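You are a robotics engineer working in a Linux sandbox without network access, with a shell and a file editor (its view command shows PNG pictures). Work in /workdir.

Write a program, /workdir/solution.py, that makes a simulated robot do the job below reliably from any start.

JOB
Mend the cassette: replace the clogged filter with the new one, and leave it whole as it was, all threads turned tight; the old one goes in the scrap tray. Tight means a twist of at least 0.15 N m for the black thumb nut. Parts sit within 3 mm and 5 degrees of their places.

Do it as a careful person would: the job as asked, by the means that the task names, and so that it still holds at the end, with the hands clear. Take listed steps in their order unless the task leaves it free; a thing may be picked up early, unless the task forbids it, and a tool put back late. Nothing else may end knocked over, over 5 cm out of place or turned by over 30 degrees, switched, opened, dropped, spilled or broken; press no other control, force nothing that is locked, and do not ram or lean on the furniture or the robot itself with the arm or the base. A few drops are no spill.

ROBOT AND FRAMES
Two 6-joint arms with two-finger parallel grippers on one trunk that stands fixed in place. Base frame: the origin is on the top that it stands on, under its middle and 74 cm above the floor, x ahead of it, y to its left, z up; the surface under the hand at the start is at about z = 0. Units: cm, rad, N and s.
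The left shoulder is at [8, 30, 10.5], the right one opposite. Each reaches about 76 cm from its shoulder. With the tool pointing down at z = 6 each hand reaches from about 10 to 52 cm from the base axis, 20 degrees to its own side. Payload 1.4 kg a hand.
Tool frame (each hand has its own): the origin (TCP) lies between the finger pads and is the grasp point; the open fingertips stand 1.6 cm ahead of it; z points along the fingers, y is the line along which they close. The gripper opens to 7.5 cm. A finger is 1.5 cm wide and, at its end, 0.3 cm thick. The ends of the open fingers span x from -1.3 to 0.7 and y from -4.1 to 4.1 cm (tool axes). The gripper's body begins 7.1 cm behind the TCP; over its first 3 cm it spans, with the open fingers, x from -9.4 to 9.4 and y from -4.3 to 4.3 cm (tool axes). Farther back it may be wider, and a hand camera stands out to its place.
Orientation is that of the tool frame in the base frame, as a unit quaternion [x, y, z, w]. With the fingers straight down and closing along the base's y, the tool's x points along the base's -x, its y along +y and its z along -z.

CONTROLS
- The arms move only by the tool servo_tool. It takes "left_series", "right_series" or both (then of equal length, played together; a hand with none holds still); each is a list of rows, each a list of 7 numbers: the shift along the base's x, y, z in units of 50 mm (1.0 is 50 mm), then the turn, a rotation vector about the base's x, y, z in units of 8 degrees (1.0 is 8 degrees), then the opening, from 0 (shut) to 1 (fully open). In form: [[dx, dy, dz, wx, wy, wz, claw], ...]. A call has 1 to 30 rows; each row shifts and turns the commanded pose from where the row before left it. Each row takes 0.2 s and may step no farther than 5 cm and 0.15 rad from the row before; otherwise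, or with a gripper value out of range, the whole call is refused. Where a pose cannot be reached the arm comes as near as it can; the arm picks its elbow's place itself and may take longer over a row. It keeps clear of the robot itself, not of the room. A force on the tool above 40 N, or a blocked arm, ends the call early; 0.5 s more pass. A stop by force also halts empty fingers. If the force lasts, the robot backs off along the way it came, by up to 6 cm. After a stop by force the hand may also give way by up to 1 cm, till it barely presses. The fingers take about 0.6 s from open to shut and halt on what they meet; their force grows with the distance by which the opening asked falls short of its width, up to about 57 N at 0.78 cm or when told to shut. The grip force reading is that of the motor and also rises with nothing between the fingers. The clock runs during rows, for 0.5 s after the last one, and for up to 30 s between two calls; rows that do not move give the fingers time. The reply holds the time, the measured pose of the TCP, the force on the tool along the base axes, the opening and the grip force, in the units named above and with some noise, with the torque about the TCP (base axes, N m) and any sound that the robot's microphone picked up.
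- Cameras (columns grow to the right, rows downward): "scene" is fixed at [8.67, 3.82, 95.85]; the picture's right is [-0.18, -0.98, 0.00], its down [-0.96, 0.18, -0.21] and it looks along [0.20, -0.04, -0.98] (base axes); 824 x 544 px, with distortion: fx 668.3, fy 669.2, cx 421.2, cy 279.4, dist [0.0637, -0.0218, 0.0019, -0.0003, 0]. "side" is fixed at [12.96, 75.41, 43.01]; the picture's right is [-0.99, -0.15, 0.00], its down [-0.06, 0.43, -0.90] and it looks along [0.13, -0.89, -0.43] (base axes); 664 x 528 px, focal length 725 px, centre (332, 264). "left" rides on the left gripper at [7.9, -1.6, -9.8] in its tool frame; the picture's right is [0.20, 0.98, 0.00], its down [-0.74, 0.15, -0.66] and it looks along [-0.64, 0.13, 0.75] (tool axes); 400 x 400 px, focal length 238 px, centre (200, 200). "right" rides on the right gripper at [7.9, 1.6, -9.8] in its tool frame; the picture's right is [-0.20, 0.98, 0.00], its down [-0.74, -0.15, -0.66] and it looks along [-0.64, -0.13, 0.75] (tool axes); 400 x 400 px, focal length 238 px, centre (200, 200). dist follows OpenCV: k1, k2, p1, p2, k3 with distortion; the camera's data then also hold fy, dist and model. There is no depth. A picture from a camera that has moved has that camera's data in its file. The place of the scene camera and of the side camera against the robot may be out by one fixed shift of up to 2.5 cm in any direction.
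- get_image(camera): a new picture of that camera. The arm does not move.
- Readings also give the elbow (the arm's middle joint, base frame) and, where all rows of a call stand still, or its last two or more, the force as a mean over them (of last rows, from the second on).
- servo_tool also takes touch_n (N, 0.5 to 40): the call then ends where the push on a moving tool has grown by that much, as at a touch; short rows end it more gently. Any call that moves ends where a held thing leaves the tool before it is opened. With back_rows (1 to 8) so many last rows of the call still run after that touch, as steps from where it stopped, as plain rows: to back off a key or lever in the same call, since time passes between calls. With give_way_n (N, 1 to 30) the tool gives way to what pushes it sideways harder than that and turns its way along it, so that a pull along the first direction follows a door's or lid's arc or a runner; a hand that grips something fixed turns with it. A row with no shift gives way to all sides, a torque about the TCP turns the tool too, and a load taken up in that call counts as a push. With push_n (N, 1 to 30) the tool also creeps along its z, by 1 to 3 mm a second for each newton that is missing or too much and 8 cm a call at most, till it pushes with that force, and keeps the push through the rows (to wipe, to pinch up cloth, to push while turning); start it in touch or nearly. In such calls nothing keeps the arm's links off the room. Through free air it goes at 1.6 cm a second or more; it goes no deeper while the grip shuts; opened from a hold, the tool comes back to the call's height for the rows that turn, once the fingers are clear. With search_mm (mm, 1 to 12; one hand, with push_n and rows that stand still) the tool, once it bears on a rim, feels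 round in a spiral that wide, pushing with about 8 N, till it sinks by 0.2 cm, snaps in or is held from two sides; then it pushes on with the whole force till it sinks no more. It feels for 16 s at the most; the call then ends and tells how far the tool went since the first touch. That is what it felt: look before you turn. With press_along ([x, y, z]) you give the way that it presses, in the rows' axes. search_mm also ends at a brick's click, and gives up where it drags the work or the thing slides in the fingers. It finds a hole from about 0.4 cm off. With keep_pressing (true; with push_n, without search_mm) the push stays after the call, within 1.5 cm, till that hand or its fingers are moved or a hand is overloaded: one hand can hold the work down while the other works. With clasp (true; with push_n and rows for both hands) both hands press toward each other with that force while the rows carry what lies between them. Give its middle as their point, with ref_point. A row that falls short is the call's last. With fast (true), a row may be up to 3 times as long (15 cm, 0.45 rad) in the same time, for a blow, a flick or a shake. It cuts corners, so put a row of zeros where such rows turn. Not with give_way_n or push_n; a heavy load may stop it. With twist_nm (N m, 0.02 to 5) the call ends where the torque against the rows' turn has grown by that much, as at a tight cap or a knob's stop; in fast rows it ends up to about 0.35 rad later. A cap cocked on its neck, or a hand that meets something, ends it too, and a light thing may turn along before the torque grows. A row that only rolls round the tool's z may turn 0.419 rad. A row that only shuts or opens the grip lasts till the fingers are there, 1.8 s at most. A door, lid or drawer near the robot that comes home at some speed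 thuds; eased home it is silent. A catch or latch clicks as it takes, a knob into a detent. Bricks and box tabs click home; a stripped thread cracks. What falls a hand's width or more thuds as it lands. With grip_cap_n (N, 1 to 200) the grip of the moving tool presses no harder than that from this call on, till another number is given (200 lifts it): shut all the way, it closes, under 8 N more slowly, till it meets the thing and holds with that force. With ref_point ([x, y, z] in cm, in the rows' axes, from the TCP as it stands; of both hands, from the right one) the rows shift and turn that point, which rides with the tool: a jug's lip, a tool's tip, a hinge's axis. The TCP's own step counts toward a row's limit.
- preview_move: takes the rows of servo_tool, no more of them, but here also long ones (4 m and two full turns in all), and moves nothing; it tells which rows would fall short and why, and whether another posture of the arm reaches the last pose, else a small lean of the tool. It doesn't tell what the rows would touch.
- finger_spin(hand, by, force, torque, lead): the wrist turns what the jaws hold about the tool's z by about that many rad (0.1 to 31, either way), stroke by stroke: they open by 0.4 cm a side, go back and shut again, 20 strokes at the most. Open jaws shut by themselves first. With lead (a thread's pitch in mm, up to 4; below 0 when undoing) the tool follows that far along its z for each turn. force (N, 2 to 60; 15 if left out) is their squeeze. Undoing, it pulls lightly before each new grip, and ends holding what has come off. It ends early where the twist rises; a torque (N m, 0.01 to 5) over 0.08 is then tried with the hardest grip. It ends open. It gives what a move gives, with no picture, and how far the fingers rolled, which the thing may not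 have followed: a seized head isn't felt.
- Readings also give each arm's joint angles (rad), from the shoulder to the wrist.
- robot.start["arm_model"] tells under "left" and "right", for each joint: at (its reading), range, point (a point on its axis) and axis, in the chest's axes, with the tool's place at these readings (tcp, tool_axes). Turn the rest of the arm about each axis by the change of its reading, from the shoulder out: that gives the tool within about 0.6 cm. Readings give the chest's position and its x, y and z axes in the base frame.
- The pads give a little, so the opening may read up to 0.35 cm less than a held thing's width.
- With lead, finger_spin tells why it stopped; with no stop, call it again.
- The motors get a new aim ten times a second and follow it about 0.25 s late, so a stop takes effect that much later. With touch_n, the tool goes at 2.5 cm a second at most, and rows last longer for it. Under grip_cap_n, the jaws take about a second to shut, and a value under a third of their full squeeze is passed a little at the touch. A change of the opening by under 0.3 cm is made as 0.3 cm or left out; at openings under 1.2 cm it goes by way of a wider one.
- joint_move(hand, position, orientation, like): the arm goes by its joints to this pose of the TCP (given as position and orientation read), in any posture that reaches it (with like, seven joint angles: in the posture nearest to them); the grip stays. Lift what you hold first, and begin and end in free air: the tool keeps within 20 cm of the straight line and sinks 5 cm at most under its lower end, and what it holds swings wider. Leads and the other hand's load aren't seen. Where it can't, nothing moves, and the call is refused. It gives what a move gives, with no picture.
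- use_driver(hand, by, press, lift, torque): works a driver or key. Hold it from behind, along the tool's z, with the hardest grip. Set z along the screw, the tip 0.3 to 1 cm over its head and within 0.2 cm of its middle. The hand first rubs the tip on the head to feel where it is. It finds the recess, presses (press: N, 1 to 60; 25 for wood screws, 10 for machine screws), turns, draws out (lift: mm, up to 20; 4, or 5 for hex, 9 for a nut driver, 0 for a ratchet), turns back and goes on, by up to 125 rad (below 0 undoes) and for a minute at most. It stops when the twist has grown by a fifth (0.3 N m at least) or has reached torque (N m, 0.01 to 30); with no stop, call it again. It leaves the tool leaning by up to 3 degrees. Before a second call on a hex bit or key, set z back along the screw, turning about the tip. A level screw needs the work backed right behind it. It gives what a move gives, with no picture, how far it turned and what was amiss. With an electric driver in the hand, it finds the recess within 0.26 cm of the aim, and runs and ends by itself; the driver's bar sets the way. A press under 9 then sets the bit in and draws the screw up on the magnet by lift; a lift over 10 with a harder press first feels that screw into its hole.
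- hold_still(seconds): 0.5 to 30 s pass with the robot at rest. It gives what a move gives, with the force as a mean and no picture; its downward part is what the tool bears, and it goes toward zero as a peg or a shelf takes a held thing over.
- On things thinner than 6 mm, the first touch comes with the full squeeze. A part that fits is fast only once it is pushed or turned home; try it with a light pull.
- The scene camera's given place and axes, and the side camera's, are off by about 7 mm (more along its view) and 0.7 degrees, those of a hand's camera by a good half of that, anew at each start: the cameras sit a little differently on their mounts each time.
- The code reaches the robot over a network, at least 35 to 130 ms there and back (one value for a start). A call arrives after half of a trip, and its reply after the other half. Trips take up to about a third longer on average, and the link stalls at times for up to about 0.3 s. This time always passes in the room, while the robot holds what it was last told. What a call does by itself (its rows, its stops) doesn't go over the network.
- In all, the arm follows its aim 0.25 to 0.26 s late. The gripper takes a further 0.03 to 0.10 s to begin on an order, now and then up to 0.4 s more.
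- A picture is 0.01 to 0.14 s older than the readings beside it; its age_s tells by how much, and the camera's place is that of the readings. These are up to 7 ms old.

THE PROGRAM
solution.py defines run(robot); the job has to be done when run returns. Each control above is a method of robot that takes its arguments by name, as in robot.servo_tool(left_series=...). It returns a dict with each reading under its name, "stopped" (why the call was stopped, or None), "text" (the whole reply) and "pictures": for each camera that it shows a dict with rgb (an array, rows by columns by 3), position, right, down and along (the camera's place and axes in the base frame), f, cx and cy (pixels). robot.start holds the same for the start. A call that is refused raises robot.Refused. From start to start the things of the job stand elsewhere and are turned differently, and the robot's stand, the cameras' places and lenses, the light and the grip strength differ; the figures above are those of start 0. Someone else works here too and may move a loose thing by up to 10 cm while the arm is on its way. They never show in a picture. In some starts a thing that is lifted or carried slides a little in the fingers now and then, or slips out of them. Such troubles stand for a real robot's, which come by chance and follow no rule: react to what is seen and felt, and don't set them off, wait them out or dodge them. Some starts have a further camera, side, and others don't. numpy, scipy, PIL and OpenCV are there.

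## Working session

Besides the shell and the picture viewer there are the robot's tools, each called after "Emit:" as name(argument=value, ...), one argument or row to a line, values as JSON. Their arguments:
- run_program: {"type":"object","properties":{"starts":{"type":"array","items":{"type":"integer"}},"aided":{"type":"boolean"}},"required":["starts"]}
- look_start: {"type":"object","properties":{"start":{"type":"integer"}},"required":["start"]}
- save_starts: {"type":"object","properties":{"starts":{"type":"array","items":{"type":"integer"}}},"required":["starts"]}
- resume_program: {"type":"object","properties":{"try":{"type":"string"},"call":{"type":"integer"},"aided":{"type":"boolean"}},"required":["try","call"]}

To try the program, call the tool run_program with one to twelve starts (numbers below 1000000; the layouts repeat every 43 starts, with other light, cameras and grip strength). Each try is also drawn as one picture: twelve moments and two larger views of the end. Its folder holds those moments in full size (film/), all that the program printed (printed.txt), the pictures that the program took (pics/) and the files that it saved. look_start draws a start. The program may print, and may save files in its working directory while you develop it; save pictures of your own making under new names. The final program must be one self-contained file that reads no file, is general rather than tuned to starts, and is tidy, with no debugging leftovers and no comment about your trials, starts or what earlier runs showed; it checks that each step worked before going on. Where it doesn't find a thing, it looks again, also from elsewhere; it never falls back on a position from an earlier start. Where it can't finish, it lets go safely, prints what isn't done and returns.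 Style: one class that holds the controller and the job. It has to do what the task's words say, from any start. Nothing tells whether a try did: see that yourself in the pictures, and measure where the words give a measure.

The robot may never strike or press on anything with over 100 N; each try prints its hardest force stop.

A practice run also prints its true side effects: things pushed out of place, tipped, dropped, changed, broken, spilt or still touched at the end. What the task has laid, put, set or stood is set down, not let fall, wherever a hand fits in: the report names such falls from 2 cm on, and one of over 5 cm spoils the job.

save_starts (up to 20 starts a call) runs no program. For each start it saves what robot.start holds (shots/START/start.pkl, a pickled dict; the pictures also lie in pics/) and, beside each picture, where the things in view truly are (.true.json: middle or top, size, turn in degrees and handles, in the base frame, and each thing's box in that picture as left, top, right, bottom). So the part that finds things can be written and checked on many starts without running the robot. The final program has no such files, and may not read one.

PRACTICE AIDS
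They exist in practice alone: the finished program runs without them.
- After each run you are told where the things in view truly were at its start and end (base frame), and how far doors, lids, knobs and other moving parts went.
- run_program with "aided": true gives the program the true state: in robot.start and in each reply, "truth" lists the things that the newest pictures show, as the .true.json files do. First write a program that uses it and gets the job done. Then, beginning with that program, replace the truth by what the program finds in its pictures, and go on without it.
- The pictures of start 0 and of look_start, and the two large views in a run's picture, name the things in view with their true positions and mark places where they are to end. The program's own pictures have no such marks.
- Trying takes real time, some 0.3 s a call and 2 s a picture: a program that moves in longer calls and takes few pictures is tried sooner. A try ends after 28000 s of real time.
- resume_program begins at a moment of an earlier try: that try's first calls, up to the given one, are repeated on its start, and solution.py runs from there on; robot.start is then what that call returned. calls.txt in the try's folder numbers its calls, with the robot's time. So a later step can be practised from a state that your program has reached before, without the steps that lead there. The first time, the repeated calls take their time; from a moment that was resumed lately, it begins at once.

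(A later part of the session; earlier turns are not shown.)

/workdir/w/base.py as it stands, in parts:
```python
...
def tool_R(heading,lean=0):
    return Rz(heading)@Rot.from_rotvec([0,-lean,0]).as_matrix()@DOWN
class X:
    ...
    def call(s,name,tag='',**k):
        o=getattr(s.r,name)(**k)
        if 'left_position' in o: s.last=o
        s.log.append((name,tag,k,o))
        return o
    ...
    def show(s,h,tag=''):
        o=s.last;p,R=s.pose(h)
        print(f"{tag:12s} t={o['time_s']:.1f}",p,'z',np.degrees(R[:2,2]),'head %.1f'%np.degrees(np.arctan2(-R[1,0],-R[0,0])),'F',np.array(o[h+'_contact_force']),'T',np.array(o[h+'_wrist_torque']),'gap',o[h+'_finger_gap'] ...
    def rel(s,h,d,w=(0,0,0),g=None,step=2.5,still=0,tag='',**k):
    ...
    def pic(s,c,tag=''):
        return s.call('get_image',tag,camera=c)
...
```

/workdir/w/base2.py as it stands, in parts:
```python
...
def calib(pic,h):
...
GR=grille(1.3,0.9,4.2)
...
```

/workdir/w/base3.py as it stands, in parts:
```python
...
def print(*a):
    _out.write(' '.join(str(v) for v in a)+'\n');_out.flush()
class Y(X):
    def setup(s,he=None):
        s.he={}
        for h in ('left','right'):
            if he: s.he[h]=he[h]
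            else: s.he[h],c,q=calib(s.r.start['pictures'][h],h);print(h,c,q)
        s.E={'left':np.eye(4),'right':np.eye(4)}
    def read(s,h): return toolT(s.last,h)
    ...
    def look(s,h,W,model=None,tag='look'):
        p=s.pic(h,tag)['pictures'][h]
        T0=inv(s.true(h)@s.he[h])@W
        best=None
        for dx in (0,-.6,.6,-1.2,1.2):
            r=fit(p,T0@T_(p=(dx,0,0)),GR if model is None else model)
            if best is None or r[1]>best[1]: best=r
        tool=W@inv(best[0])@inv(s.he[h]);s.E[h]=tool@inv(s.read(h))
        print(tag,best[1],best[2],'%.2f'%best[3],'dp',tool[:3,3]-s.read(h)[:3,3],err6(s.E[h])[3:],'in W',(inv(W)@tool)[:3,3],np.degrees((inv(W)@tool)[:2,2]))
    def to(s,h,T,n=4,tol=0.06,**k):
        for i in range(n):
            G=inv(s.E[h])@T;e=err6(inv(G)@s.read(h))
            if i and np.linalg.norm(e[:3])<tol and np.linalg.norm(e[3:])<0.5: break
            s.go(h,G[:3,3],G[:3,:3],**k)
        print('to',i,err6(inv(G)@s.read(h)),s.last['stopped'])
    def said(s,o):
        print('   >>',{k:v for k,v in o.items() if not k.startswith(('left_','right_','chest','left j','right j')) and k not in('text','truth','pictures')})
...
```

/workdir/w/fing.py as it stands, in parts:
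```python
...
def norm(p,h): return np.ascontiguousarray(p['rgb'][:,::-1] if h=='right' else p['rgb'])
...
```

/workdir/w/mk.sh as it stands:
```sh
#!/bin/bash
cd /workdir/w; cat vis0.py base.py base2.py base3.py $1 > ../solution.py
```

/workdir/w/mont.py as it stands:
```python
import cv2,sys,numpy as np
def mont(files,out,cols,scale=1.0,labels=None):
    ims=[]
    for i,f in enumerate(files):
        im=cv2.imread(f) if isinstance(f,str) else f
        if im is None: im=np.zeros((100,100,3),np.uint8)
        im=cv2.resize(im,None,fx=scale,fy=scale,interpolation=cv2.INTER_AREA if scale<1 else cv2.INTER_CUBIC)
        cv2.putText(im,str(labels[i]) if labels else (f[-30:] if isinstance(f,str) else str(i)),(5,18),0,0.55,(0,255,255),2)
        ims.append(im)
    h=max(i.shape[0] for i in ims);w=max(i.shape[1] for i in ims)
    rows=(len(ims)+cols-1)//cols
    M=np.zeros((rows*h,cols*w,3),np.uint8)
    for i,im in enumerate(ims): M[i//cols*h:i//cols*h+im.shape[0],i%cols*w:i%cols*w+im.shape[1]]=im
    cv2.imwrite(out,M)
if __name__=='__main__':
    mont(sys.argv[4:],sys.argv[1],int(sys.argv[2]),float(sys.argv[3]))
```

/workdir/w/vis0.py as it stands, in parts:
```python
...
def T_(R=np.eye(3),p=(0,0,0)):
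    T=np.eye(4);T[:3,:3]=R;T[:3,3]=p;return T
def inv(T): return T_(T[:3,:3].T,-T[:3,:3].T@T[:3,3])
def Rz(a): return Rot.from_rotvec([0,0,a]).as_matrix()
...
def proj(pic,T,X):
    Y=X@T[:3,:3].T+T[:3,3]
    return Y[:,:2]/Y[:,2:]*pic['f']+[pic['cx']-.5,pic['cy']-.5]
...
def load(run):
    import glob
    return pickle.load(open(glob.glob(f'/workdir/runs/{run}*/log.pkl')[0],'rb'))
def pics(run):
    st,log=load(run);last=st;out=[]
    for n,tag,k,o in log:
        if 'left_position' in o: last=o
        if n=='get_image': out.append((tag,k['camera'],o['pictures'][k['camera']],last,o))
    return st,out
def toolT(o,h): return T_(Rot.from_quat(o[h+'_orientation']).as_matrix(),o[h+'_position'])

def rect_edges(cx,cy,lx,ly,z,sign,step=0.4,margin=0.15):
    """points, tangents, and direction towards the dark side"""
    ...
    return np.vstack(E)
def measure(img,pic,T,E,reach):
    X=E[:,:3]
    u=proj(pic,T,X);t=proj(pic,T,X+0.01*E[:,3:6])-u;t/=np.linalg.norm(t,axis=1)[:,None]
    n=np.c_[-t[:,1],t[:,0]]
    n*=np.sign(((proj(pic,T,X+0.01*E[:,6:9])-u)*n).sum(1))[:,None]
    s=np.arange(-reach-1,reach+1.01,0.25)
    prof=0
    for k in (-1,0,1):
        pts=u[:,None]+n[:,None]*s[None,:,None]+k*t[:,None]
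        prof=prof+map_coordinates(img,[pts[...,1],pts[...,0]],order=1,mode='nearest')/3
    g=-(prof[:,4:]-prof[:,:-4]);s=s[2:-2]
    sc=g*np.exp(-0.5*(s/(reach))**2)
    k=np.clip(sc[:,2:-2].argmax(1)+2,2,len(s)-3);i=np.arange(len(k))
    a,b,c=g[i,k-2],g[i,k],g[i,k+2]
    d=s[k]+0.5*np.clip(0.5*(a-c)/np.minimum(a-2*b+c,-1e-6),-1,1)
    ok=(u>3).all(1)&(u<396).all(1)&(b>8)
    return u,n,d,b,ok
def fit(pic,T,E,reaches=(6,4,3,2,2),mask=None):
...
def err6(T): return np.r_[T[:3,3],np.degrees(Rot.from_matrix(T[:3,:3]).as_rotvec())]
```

View /workdir/w/m0.png

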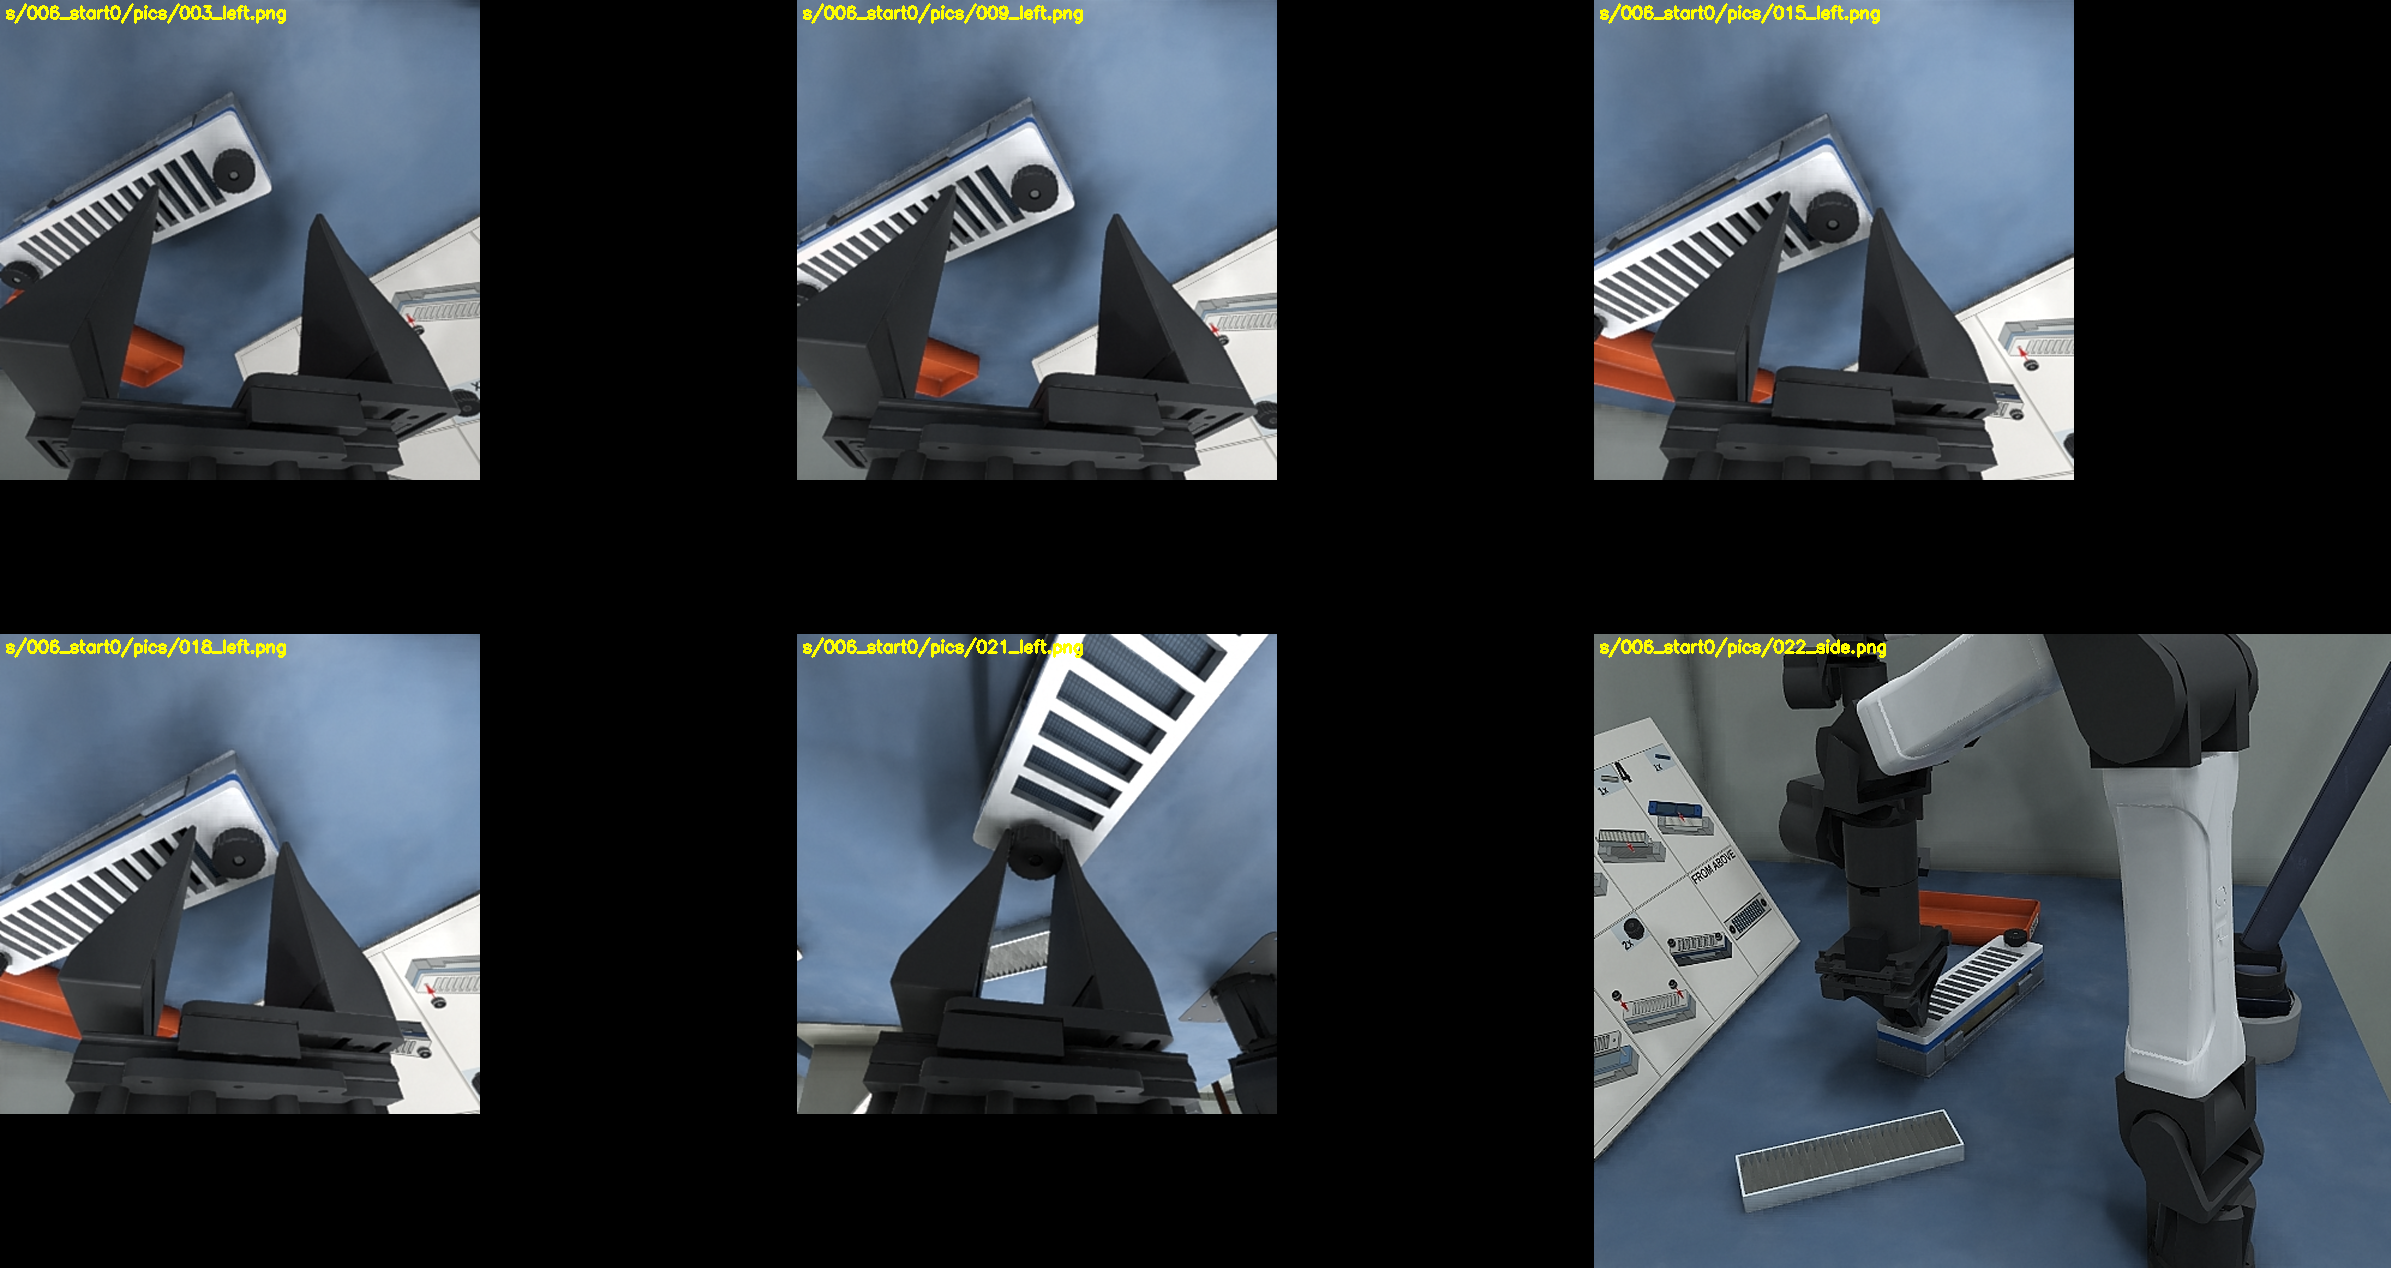

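```bash
cd /workdir/w; cat > t5.py <<'E'
from vis0 import *
from mont import mont
exec(open('base2.py').read())
st,log=load('006')
for n,tag,k,o in log:
    if n=='finger_spin': print(o['text'])
st,P=pics('006')
H,c,q=calib(st['pictures']['left'],'left')
W=T_(Rz(np.radians(-112)),(27.4,0,0))
ims=[]
for tag,c,p,o,_ in P[:5]:
    best=None
    for dx in np.arange(-1.5,1.6,.5):
      for dy in np.arange(-1,1.1,.5):
        r=fit(p,inv(toolT(o,c)@H)@W@T_(p=(dx,dy,0)),GR,(6,4,3,2,2,2,2,2))
        if best is None or r[1]>best[1]: best=r
    T=best[0];tool=W@inv(T)@inv(H)
    print(np.array(best[1:5]),tool[:3,3]-toolT(o,c)[:3,3],err6(tool@inv(toolT(o,c)))[3:],o['left_joint angles'])
    im=cv2.resize(p['rgb'][:250,:300,::-1],None,fx=3,fy=3,interpolation=cv2.INTER_CUBIC)
    for u,i in zip(proj(p,T,GR[:,:3]),best[6]): cv2.circle(im,(int((u[0]+.5)*3),int((u[1]+.5)*3)),1,(0,255,0) if i else (0,0,255),-1)
    ims.append(im)
mont(ims[1:3],'m0.png',2)
E
python3 t5.py
```

```text
time_s: 51.3
left_position: [31.18, 8.98, 6.09]
left_orientation: [-0.668, 0.744, -0.007, 0.01]
left_contact_force: [1.6, -2.3, 1.5]
left_wrist_torque: [0.2, -0.02, 0.01]
left_finger_gap: 2.42
left_finger_force: 21.6
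left_joint angles: [0.585, 0.141, 0.0, 1.93, 1.051, 1.587, 2.047]
left_elbow: [10.79, 26.8, 36.61]
right_position: [39.81, -29.44, 12.06]
right_orientation: [-0.001, 1.0, 0.006, -0.012]
right_contact_force: [-0.1, 0.0, -0.1]
right_wrist_torque: [0.01, 0.02, -0.03]
right_finger_gap: 7.5
right_finger_force: 0.0
right_joint angles: [0.009, 0.454, 0.0, 1.288, 1.422, 1.559, 0.007]
right_elbow: [19.61, -29.9, 34.21]
chest position: [0.01, -0.0, 10.51]
chest axes: [[1.0, 0.0, 0.0], [0.0, 1.0, 0.0], [0.0, 0.0, 1.0]]
fingers rolled: -2.147
strokes: 5
stopped: the arm has no room for the strokes
[209.   228.     0.21   0.27] [ 0.4   0.15 -0.51] [ 0.11  2.42 -0.06] [0.735, 0.368, 0.0, 1.438, 1.332, 1.571, -0.347]
[178.   189.     0.09   0.21] [ 0.07  0.39 -0.14] [ 0.51  1.04 -0.02] [0.757, 0.332, 0.0, 1.567, 1.203, 1.6, -0.318]
[212.   225.     0.08   0.22] [ 0.06  0.42 -0.08] [ 0.62  1.22 -0.01] [0.759, 0.332, 0.0, 1.66, 1.103, 1.602, -0.318]
[212.   222.     0.1    0.22] [ 0.08  0.33 -0.06] [ 0.65  1.1  -0.3 ] [0.756, 0.34, 0.0, 1.655, 1.112, 1.6, -0.316]
[120.   125.     0.17   0.17] [-0.51 -0.79 -0.15] [ 0.46  1.36 -0.63] [0.585, 0.141, 0.0, 1.93, 1.051, 1.587, 2.047]
```

View /workdir/w/m0.png

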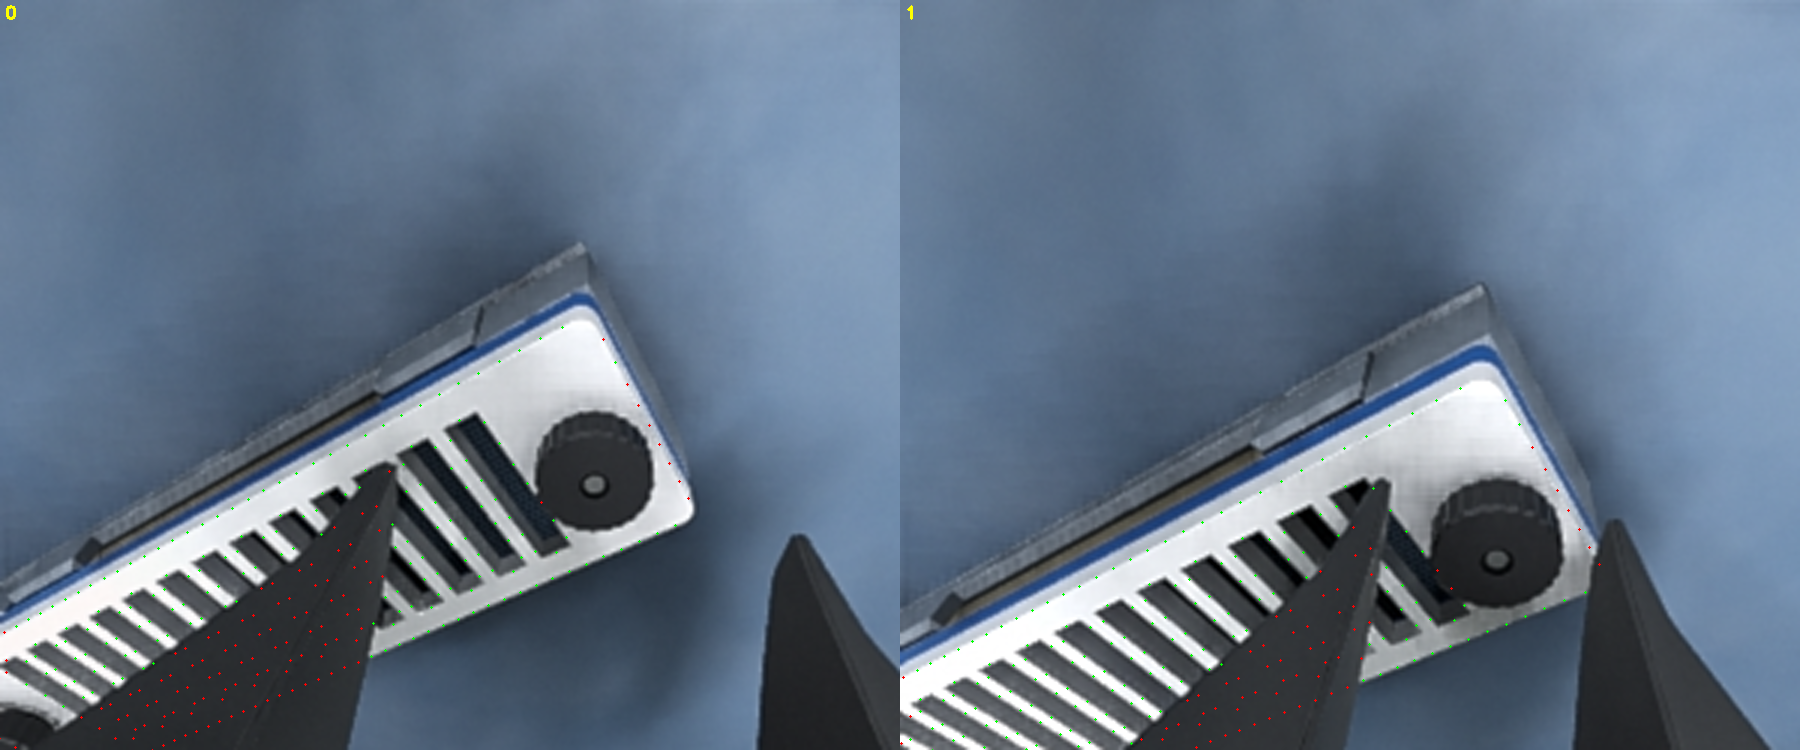

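View /workdir/runs/006_start0/film.png

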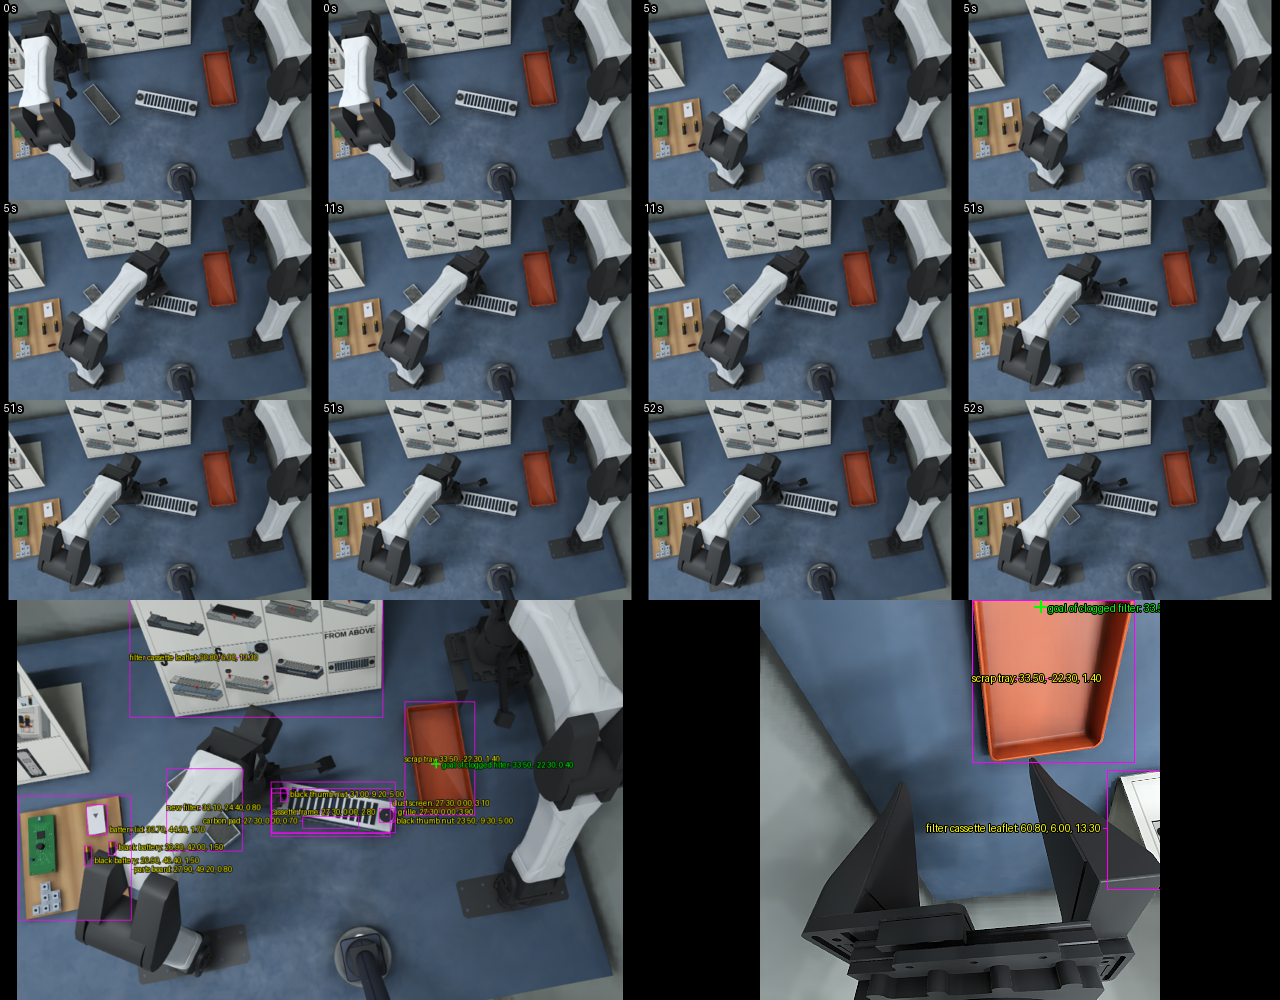

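```bash
cd /workdir/w && python3 - <<'E'
s=open('vis0.py').read()
s=s.replace("""def measure(img""","""def plate_outline(T,L=22.8,Wd=5.6,z0=3.5,z1=4.3):
    E=rect_edges(0,0,L,Wd,z1,1,0.5,0.6);c=inv(T)[:3,3]
    E[((c-E[:,:3])*E[:,6:9]).sum(1)>0,2]=z0
    return E
def grille2(T): return np.vstack([plate_outline(T)]+[rect_edges(i*1.3,0,.9,4.2,4.3,-1,0.6,0.3) for i in range(-6,7)])
def measure(img""")
open('vis0.py','w').write(s)
s=open('base3.py').read()
s=s.replace("GR if model is None else model)","grille2(T0) if model is None else model(T0),(6,4,3,2,2,2))")
s=s.replace("    def said(","""    def tr(s,*names):
        o=s.log[-1][3]
        print('   truth',[(t['name'][:6],t['centre'],t['yaw'],t['tilt']) for t in o.get('truth',[]) if 'centre' in t and any(n in t['name'] for n in names)])
    def roll(s,h,a,dz=0,per=0.3,**k):
        n=int(np.ceil(abs(a)/per));z=s.read(h)[:3,2]
        rows=[[float(v) for v in list(z*dz/n/5)+list(z*np.degrees(a)/n/8)+[s.open[h]]]]*n
        return s.call('servo_tool','roll',**{h+'_series':rows},**k)
    def said(""")
open('base3.py','w').write(s)
E
cat > e4.py <<'E'
def exp(x):
    x.setup();h='left'
    W=T_(Rz(np.radians(-112)),(27.4,0,0))
    at=lambda a,b,z,hd=0:W@T_(tool_R(np.radians(hd)),(a,b,z))
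    x.to(h,at(-10,0,11,-10),2);x.look(h,W)
    x.to(h,at(-10,0,8.5,-10));x.look(h,W)
    x.to(h,at(-10,0,6.2,-10),g=0.55);x.look(h,W)
    x.to(h,at(-10,0,6.2,-10))
    x.show(h)
    for i in range(12):
        o=x.rel(h,(0,0,0),g=0,still=3,grip_cap_n=25);x.show(h,'shut')
        for j in range(3 if i<2 else 1):
            o=x.roll(h,-1 if i<2 else -3);x.show(h,'turn')
        x.pic(h);x.tr('nut','frame')
        o=x.rel(h,(0,0,0),g=0.5,still=2);x.show(h,'open')
        o=x.roll(h,3);x.show(h,'back')
    x.to(h,at(-10,0,11,-10),2);x.pic(h);x.tr('nut','frame')
E
./mk.sh e4.py
```

```text
(no output)
```

Emit:
run_program(
  starts=[0],
  aided=true,
)

```text
start 0: the program ran to its end; ended at 134 s after 84 calls; force stops 0; side effects: none; picture: runs/007_start0/film.png
truly, at the start (base frame, cm): cassette frame middle [27.4, 0.0, 2.8], turned -112.0 degrees; carbon pad middle [27.4, 0.0, 0.7], turned -112.0 degrees; new filter middle [32.1, 24.4, 0.8], turned -151.0 degrees; dust screen middle [27.4, 0.0, 3.1], turned -112.0 degrees; grille middle [27.4, 0.0, 3.9], turned -112.0 degrees; black thumb nut middle [31.2, 9.3, 5.0], turned -112.0 degrees; black thumb nut middle [23.5, -9.2, 5.0], turned -112.0 degrees; clogged filter middle [27.4, 0.0, 1.9], turned -112.0 degrees; scrap tray top [33.5, -22.3, 0.4], turned -94.0 degrees; scrap tray middle [33.5, -22.3, 1.4], turned -94.0 degrees; battery lid middle [33.7, 44.2, 1.7], turned -90.0 degrees; parts board middle [27.9, 49.2, 0.8], turned -90.0 degrees; circuit board middle [30.9, 54.3, 2.1], turned -92.0 degrees; filter cassette leaflet middle [60.8, 6.0, 13.3], turned -92.0 degrees; key mat middle [21.1, 54.4, 1.2], turned -90.0 degrees; remote control leaflet middle [53.3, 66.0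, 13.3], turned -90.0 degrees
truly, at the end (base frame, cm): cassette frame middle [28.7, -0.9, 2.8], turned -103.0 degrees; carbon pad middle [28.8, -1.0, 0.7], turned -103.0 degrees; new filter middle [32.1, 24.4, 0.8], turned -151.0 degrees; dust screen middle [28.7, -0.9, 3.1], turned -103.0 degrees; grille middle [28.7, -0.9, 3.9], turned -103.0 degrees; black thumb nut middle [31.0, 8.8, 5.6], turned 159.0 degrees; black thumb nut middle [26.5, -10.6, 5.0], turned -103.0 degrees; clogged filter middle [28.8, -1.0, 1.9], turned -103.0 degrees; scrap tray top [33.5, -22.3, 0.4], turned -94.0 degrees; scrap tray middle [33.5, -22.3, 1.4], turned -94.0 degrees; filter cassette leaflet middle [60.8, 6.0, 13.3], turned -92.0 degrees; black battery middle [26.9, 42.0, 1.5], turned -90.0 degrees; battery lid middle [33.7, 44.2, 1.7], turned -90.0 degrees; infrared window middle [20.3, 44.2, 1.4], turned -87.0 degrees; black battery middle [26.9, 46.4, 1.5], turned -90.0 degrees; parts board middle [27.9, 49.2, 0.8], turned -90.0 degrees
```

```bash
cd /workdir/w; cut -c1-200 ../runs/007*/dbg.txt | grep -v '^open' | head -70
```

```text
left [-0.08  0.07 -0.08  0.01 -0.    0.  ] 0.946236559139785
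right [-0.44  0.14  0.64  0.    0.    0.01] 0.7849462365591398
to 1 [-0.    0.02  0.13  0.46  0.12  0.2 ] None
look 308 309 0.18 dp [-0.04  0.36 -0.22] [0.7  1.15 0.17] in W [-10.32  -0.15  10.65] [-0.42 -1.75]
to 3 [-0.1   0.02 -0.12 -0.55 -0.14  0.03] None
look 305 309 0.17 dp [ 0.    0.44 -0.2 ] [0.82 0.98 0.06] in W [-9.98  0.06  8.65] [0.06 0.63]
to 3 [0.01 0.01 0.26 0.24 0.14 0.05] None
look 217 246 0.19 dp [-0.01  0.46 -0.17] [0.95 0.87 0.03] in W [-10.01   0.04   5.97] [-0.33 -0.16]
to 3 [ 0.01 -0.08  0.08  0.07  0.09 -0.03] None
             t=15.9 [31.09  8.86  6.29] z [ 0.86 -0.84] head -122.0 F [-0.9  0.7 -2.8] T [ 0.02 -0.07  0.  ] gap 4.1 0.0 None []
shut         t=18.1 [31.05  8.83  6.33] z [ 0.51 -1.16] head -122.0 F [ 1.  -1.   0.6] T [ 0.08 -0.15  0.04] gap 2.45 21.7 None []
turn         t=19.6 [30.84  8.71  6.5 ] z [ 1.2  -1.31] head -65.4 F [-0.3  1.  -2.3] T [-0.1   0.05 -0.15] gap 2.45 21.1 None []
turn         t=21.1 [31.24  8.58  6.36] z [ 1.23 -0.55] head -8.1 F [ 7.7 -6.8  0.2] T [-0.03 -0.08 -0.11] gap 2.45 21.2 None []
turn         t=22.5 [31.08  8.58  6.33] z [ 0.92 -0.08] head 49.2 F [ 3.8 -1.5 -1.6] T [-0.07 -0.04 -0.13] gap 2.45 20.8 None []
   truth [('casset', [27.3, -0.4, 2.8], -111.0, 1), ('black ', [30.9, 8.9, 5.1], 60.0, 1), ('black ', [23.8, -9.8, 5.0], -111.0, 1)]
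back         t=26.6 [31.12  8.66  6.55] z [-0.27  0.24] head -121.1 F [ 5.5 -5.3  1.7] T [-0.01  0.14  0.13] gap 3.75 0.0 None []
shut         t=28.6 [31.1   8.7   6.53] z [-0.32  0.34] head -121.3 F [ 1.9 -2.1  0. ] T [0.04 0.06 0.06] gap 2.52 21.5 None []
turn         t=30.0 [30.93  8.5   6.66] z [-0.07  0.32] head -65.3 F [-6.6  5.4 -4.8] T [-0.14  0.03 -0.11] gap 2.52 21.2 None []
turn         t=31.4 [31.24  8.24  6.47] z [-0.64  0.62] head -8.3 F [ 3.4 -0.8  0.3] T [-0.29  0.09 -0.1 ] gap 2.5 21.6 None []
turn         t=32.8 [31.13  8.14  6.53] z [-1.31  0.66] head 49.0 F [ 1.  -1.5 -0.2] T [-0.11 -0.15 -0.14] gap 2.52 20.9 None []
   truth [('casset', [27.5, -0.7, 2.9], -111.0, 1), ('black ', [31.2, 8.6, 5.1], -130.0, 1), ('black ', [23.9, -10.0, 5.1], -111.0, 1)]
back         t=37.8 [31.22  8.88  6.57] z [-1.63  0.79] head -121.3 F [ 4.6 -4.8  1.3] T [0.04 0.07 0.12] gap 3.73 0.1 None []
shut         t=39.8 [31.22  8.92  6.48] z [-1.62  0.54] head -121.2 F [ 1.5 -2.2  0. ] T [0.1  0.02 0.07] gap 2.5 22.2 None []
turn         t=42.5 [31.22  8.03  6.55] z [-1.93  0.63] head 49.3 F [ 7.6 -6.3 -0.4] T [-0.03  0.05 -0.01] gap 2.35 22.4 None []
   truth [('casset', [27.9, -0.4, 2.9], -111.0, 1), ('black ', [31.6, 8.9, 5.2], 27.0, 1), ('black ', [24.3, -9.8, 5.1], -111.0, 1)]
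back         t=47.1 [31.25  8.96  6.52] z [-2.37  0.24] head -121.2 F [-1.4  1.2 -0.2] T [ 0.03 -0.12  0.09] gap 3.75 0.0 None []
shut         t=49.3 [31.26  8.86  6.55] z [-2.1  0. ] head -121.3 F [0.4 0.9 0.4] T [-0.03 -0.04  0.04] gap 2.45 21.2 None []
turn         t=51.9 [31.09  8.19  6.61] z [-2.35  0.19] head 48.9 F [ 3.5 -4.9  0.4] T [-0.01 -0.05 -0.13] gap 2.35 20.9 None []
   truth [('casset', [27.8, -0.6, 2.9], -110.0, 2), ('black ', [31.2, 8.8, 5.3], -156.0, 2), ('black ', [24.5, -10.0, 5.1], -110.0, 2)]
back         t=56.0 [31.27  8.91  6.57] z [-2.96  0.83] head -121.2 F [ 0.7  1.3 -0.5] T [0.02 0.   0.11] gap 3.75 0.1 None []
shut         t=58.0 [31.28  8.88  6.55] z [-2.8   0.53] head -121.2 F [ 0.4 -0.3  0. ] T [ 0.01 -0.05  0.06] gap 2.5 21.7 None []
turn         t=61.0 [31.26  7.94  6.63] z [-2.71  0.14] head 49.2 F [ 4.9 -5.9  0.4] T [ 0.02 -0.25 -0.03] gap 2.38 22.4 None []
   truth [('casset', [28.1, -0.8, 2.8], -110.0, 1), ('black ', [31.6, 8.6, 5.3], 23.0, 1), ('black ', [24.7, -10.2, 5.0], -110.0, 1)]
back         t=65.2 [31.34  8.76  6.6 ] z [-3.21  0.55] head -121.0 F [-0.8 -0.1  0. ] T [ 0.   -0.02  0.03] gap 3.77 0.1 None []
shut         t=67.4 [31.36  8.69  6.6 ] z [-3.09  0.36] head -121.1 F [ 1.7 -1.6  0. ] T [ 0.03 -0.02  0.05] gap 2.5 22.2 None []
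turn         t=70.0 [31.32  7.96  6.61] z [-2.83 -0.16] head 49.4 F [ 5.5 -5.8  0.9] T [ 0.02 -0.06 -0.12] gap 2.38 22.0 None []
   truth [('casset', [28.1, -0.8, 2.9], -110.0, 1), ('black ', [31.5, 8.6, 5.3], -157.0, 1), ('black ', [24.8, -10.3, 5.0], -110.0, 1)]
back         t=75.0 [31.29  8.91  6.59] z [-2.59 -0.54] head -120.9 F [ 3.9 -3.3  1.3] T [0.08 0.02 0.06] gap 3.77 0.2 None []
shut         t=77.0 [31.32  8.84  6.53] z [-2.62 -0.95] head -121.1 F [ 3.4 -3.6  0.5] T [ 0.07 -0.02  0.08] gap 2.5 21.4 None []
turn         t=79.6 [31.36  8.08  6.62] z [-2.59 -0.94] head 49.3 F [ 5.3 -4.1  0.9] T [-0.02 -0.05 -0.11] gap 2.38 20.2 None []
   truth [('casset', [28.4, -0.6, 2.8], -109.0, 1), ('black ', [31.7, 8.8, 5.4], 22.0, 1), ('black ', [25.2, -10.1, 5.0], -109.0, 1)]
back         t=84.1 [31.29  8.78  6.64] z [-2.32 -0.79] head -121.0 F [ 7.4 -5.7  1.3] T [ 0.17 -0.01  0.11] gap 3.77 0.0 None []
shut         t=86.2 [31.29  8.74  6.59] z [-2.15 -1.08] head -121.0 F [ 0.5 -0.1  0.4] T [-0.03 -0.07  0.05] gap 2.5 21.9 None []
turn         t=88.8 [31.4   8.16  6.62] z [-1.88 -1.12] head 49.5 F [ 7.8 -5.4  0.3] T [-0.13  0.03 -0.07] gap 2.45 21.4 None []
   truth [('casset', [28.3, -0.9, 2.9], -108.0, 1), ('black ', [31.4, 8.6, 5.4], -163.0, 1), ('black ', [25.3, -10.4, 5.0], -108.0, 1)]
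back         t=93.8 [31.31  8.9   6.57] z [-2.05 -1.03] head -121.0 F [ 5.  -6.1  2.1] T [ 0.11 -0.07  0.08] gap 3.75 0.0 None []
shut         t=96.0 [31.3   8.86  6.62] z [-1.63 -1.31] head -121.2 F [ 1.3 -1.  -0.5] T [ 0.1  -0.06  0.04] gap 2.52 22.0 None []
turn         t=98.6 [31.37  8.18  6.67] z [-1.43 -1.28] head 49.0 F [ 4.8 -4.2  0.9] T [-0.03 -0.13 -0.11] gap 2.5 21.4 None []
   truth [('casset', [28.6, -0.6, 2.9], -108.0, 1), ('black ', [31.7, 8.9, 5.5], 10.0, 1), ('black ', [25.6, -10.2, 5.1], -108.0, 1)]
back         t=103.1 [31.25  8.87  6.5 ] z [-1.21 -1.34] head -121.1 F [ 6.6 -6.8  1. ] T [0.13 0.05 0.13] gap 3.7 0.0 None []
shut         t=105.4 [31.28  8.83  6.49] z [-1.16 -1.44] head -121.2 F [ 3.5 -2.6  0.5] T [0.08 0.01 0.11] gap 2.52 22.0 None []
turn         t=108.0 [31.23  8.3   6.51] z [-1.51 -0.82] head 49.4 F [ 3.6 -3.  -1.5] T [-0.13 -0.15 -0.14] gap 2.5 22.1 None []
   truth [('casset', [28.5, -0.8, 2.9], -106.0, 1), ('black ', [31.3, 8.8, 5.5], -180.0, 1), ('black ', [25.8, -10.4, 5.1], -106.0, 1)]
back         t=113.1 [31.14  8.86  6.51] z [-2.18 -0.57] head -121.2 F [ 0.  -1.  -2.2] T [ 0.07 -0.06  0.09] gap 3.7 0.1 None []
shut         t=115.4 [31.2   8.8   6.54] z [-2.02 -0.61] head -121.3 F [ 3.1 -3.   1. ] T [ 0.06 -0.04  0.03] gap 2.48 21.7 None []
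turn         t=118.0 [31.38  8.25  6.64] z [-2.05  0.07] head 49.5 F [ 2.4 -2.3 -0.6] T [-0.2  -0.15 -0.13] gap 2.35 22.0 None []
   truth [('casset', [29.0, -0.7, 3.0], -105.0, 3), ('black ', [31.7, 9.0, 5.7], -17.0, 3), ('black ', [26.5, -10.4, 5.1], -105.0, 3)]
back         t=122.7 [31.29  8.82  6.5 ] z [-2.02  0.3 ] head -120.8 F [ 7.3 -6.4  0.9] T [ 0.14 -0.01  0.11] gap 3.75 0.0 None []
shut         t=124.9 [31.28  8.74  6.52] z [-1.86  0.27] head -121.2 F [ 3.8 -2.8  0.6] T [0.02 0.08 0.04] gap 2.45 21.4 None []
turn         t=127.5 [31.1   8.29  6.55] z [-2.53  0.85] head 49.3 F [-0.9 -0.2 -0.5] T [-0.25 -0.16 -0.11] gap 2.35 21.9 None []
   truth [('casset', [28.7, -1.1, 2.9], -103.0, 2), ('black ', [31.1, 8.6, 5.7], 160.0, 2), ('black ', [26.6, -10.8, 5.1], -103.0, 2)]
back         t=131.6 [31.17  8.69  6.56] z [-3.47  0.8 ] head -121.1 F [ 7.2 -6.7  1.5] T [0.11 0.03 0.08] gap 3.75 0.1 None []
to 1 [-0.12  0.05 -0.17 -0.43 -0.2   0.58] None
   truth [('casset', [28.7, -0.9, 2.8], -103.0, 0), ('black ', [31.0, 8.8, 5.6], 159.0, 0), ('black ', [26.5, -10.6, 5.0], -103.0, 0)]
```

```bash
cd /workdir/w && python3 - <<'E'
s=open('base3.py').read()
s=s.replace("def roll(s,h,a,dz=0,per=0.3,**k):\n        n=int(np.ceil(abs(a)/per));z=s.read(h)[:3,2]","def roll(s,h,a,dz=0,per=0.3,**k):\n        n=int(np.ceil(abs(a)/per));z=-s.E[h][2,:3]")
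s=s.replace("""            if he: s.he[h]=he[h]
            else: s.he[h],c,q=calib(s.r.start['pictures'][h],h);print(h,c,q)""","""            s.he[h],c,q=calib((pickle.load(open(f'/workdir/shots/{he}/start.pkl','rb')) if he is not None else s.r.start)['pictures'][h],h)""")
s=s.replace("        print('to',i,","        if s.last['stopped'] or np.linalg.norm(err6(inv(G)@s.read(h))[:3])>.3: print('to',i,")
s=s.replace("print('   truth',[(t['name'][:6],t['centre'],t['yaw'],t['tilt'])","print('   truth',[(t['name'][:6],*t['centre'],t['yaw'],t['tilt'])")
open('base3.py','w').write(s)
E
cat > e5.py <<'E'
def exp(x):
    x.setup(0);h='left'
    W=T_(Rz(np.radians(-103)),(28.7,-0.9,0))
    x.E[h]=T_(Rot.from_rotvec(np.radians([.8,1,0])).as_matrix());x.E[h][:3,3]=x.read(h)[:3,3]+[0,.4,-.2]-x.E[h][:3,:3]@x.read(h)[:3,3]
    at=lambda a,b,z,hd=0:W@T_(tool_R(np.radians(hd)),(a,b,z))
    x.look(h,W)
    z=6.7
    for i in range(14):
        x.to(h,at(-10,0,z,-35),3,tol=.15)
        o=x.rel(h,(0,0,0),g=0,still=1,grip_cap_n=25)
        o=x.roll(h,-3.6,-0.057,per=.4);z+=0.057
        x.pic(h);x.tr('nut','frame')
        o=x.rel(h,(0,0,0),g=0.55,still=1)
        o=x.roll(h,3.6,per=.4)
        x.look(h,W);x.tr('nut','frame')
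        t=[t for t in x.log[-1][3]['truth'] if 'nut' in t['name'] and t['centre'][1]>0]
        if not t or t[0]['tilt']>4 or t[0]['centre'][2]<5.5: break
E
./mk.sh e5.py
```

```text
(no output)
```

Emit:
resume_program(
  try="007_start0",
  call=84,
  aided=true,
)

```text
start 0: the program ran to its end; ended at 157 s after 19 calls; force stops 0; side effects: fc nut0 is still touched; picture: runs/008_start0/film.png
truly, at the start (base frame, cm): cassette frame middle [27.4, 0.0, 2.8], turned -112.0 degrees; carbon pad middle [27.4, 0.0, 0.7], turned -112.0 degrees; new filter middle [32.1, 24.4, 0.8], turned -151.0 degrees; dust screen middle [27.4, 0.0, 3.1], turned -112.0 degrees; grille middle [27.4, 0.0, 3.9], turned -112.0 degrees; black thumb nut middle [31.2, 9.3, 5.0], turned -112.0 degrees; black thumb nut middle [23.5, -9.2, 5.0], turned -112.0 degrees; clogged filter middle [27.4, 0.0, 1.9], turned -112.0 degrees; scrap tray top [33.5, -22.3, 0.4], turned -94.0 degrees; scrap tray middle [33.5, -22.3, 1.4], turned -94.0 degrees; battery lid middle [33.7, 44.2, 1.7], turned -90.0 degrees; parts board middle [27.9, 49.2, 0.8], turned -90.0 degrees; circuit board middle [30.9, 54.3, 2.1], turned -92.0 degrees; filter cassette leaflet middle [60.8, 6.0, 13.3], turned -92.0 degrees; key mat middle [21.1, 54.4, 1.2], turned -90.0 degrees; remote control leaflet middle [53.3, 66.0, 13.3], turned -90.0 degrees
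truly, at the end (base frame, cm): cassette frame middle [28.9, -1.2, 2.8], turned -103.0 degrees; carbon pad middle [28.9, -1.2, 0.7], turned -103.0 degrees; new filter middle [32.1, 24.4, 0.8], turned -151.0 degrees; dust screen middle [28.9, -1.2, 3.1], turned -103.0 degrees; grille middle [28.9, -1.2, 3.9], turned -103.0 degrees; black thumb nut middle [31.3, 7.1, 5.3], turned 156.0 degrees; black thumb nut middle [26.5, -10.9, 5.0], turned -103.0 degrees; clogged filter middle [28.9, -1.2, 1.9], turned -103.0 degrees; scrap tray top [33.5, -22.3, 0.4], turned -94.0 degrees; scrap tray middle [33.5, -22.3, 1.4], turned -94.0 degrees; filter cassette leaflet middle [60.8, 6.0, 13.3], turned -92.0 degrees; black battery middle [26.9, 42.0, 1.5], turned -90.0 degrees; battery lid middle [33.7, 44.2, 1.7], turned -90.0 degrees; infrared window middle [20.3, 44.2, 1.4], turned -87.0 degrees; black battery middle [26.9, 46.4, 1.5], turned -90.0 degrees; parts board middle [27.9, 49.2, 0.8], turned -90.0 degrees
```

```bash
cd /workdir/w; cut -c1-200 ../runs/008*/dbg.txt | head -70; tail -1 ../runs/008*/calls.txt
```

```text
look 222 222 0.15 dp [ 0.01  0.42 -0.26] [ 0.8   1.11 -0.32] in W [-10.35   0.04  11.09] [0.62 0.21]
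   truth [('casset', 28.8, -1.1, 2.8, -103.0, 0), ('black ', 31.1, 8.6, 5.6, 1.0, 0), ('black ', 26.5, -10.9, 5.0, -103.0, 0)]
look 89 95 0.16 dp [-0.19  0.75 -0.31] [0.91 1.47 0.1 ] in W [-10.23  -0.02   6.55] [-0.32 -0.36]
   truth [('casset', 28.8, -1.1, 2.8, -103.0, 0), ('black ', 31.1, 8.6, 5.6, 1.0, 0), ('black ', 26.5, -10.9, 5.0, -103.0, 0)]
   truth [('casset', 28.9, -1.2, 2.8, -103.0, 0), ('black ', 31.4, 8.2, 6.3, -153.0, 1), ('black ', 26.5, -10.9, 5.0, -103.0, 0)]
look 93 102 0.14 dp [-0.23  0.82 -0.28] [0.89 1.11 0.3 ] in W [-10.22   0.35   7.12] [-0.13  1.26]
   truth [('casset', 28.9, -1.2, 2.8, -103.0, 0), ('black ', 31.3, 7.1, 5.3, 156.0, 28), ('black ', 26.5, -10.9, 5.0, -103.0, 0)]
103 156.5 s get_image
```

```bash
cd /workdir/w; cat ../runs/008*/calls.txt | tail -19 | tr '\n' ';'; python3 - <<'E'
from vis0 import *
from mont import mont
st,P=pics('008')
mont([p['rgb'][40:260,80:320,::-1].copy() for t,c,p,o,_ in P[1:]],'m0.png',4,2.0)
E
```

```text
85 133.7 s get_image;86 135.0 s servo_tool;87 135.8 s servo_tool;88 136.7 s servo_tool;89 138.3 s servo_tool;90 140.8 s servo_tool;91 140.9 s get_image;92 142.5 s servo_tool;93 144.9 s servo_tool;94 145.0 s get_image;95 145.9 s servo_tool;96 146.8 s servo_tool;97 147.6 s servo_tool;98 149.3 s servo_tool;99 151.8 s servo_tool;100 151.9 s get_image;101 154.0 s servo_tool;102 156.4 s servo_tool;103 156.5 s get_image;
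```

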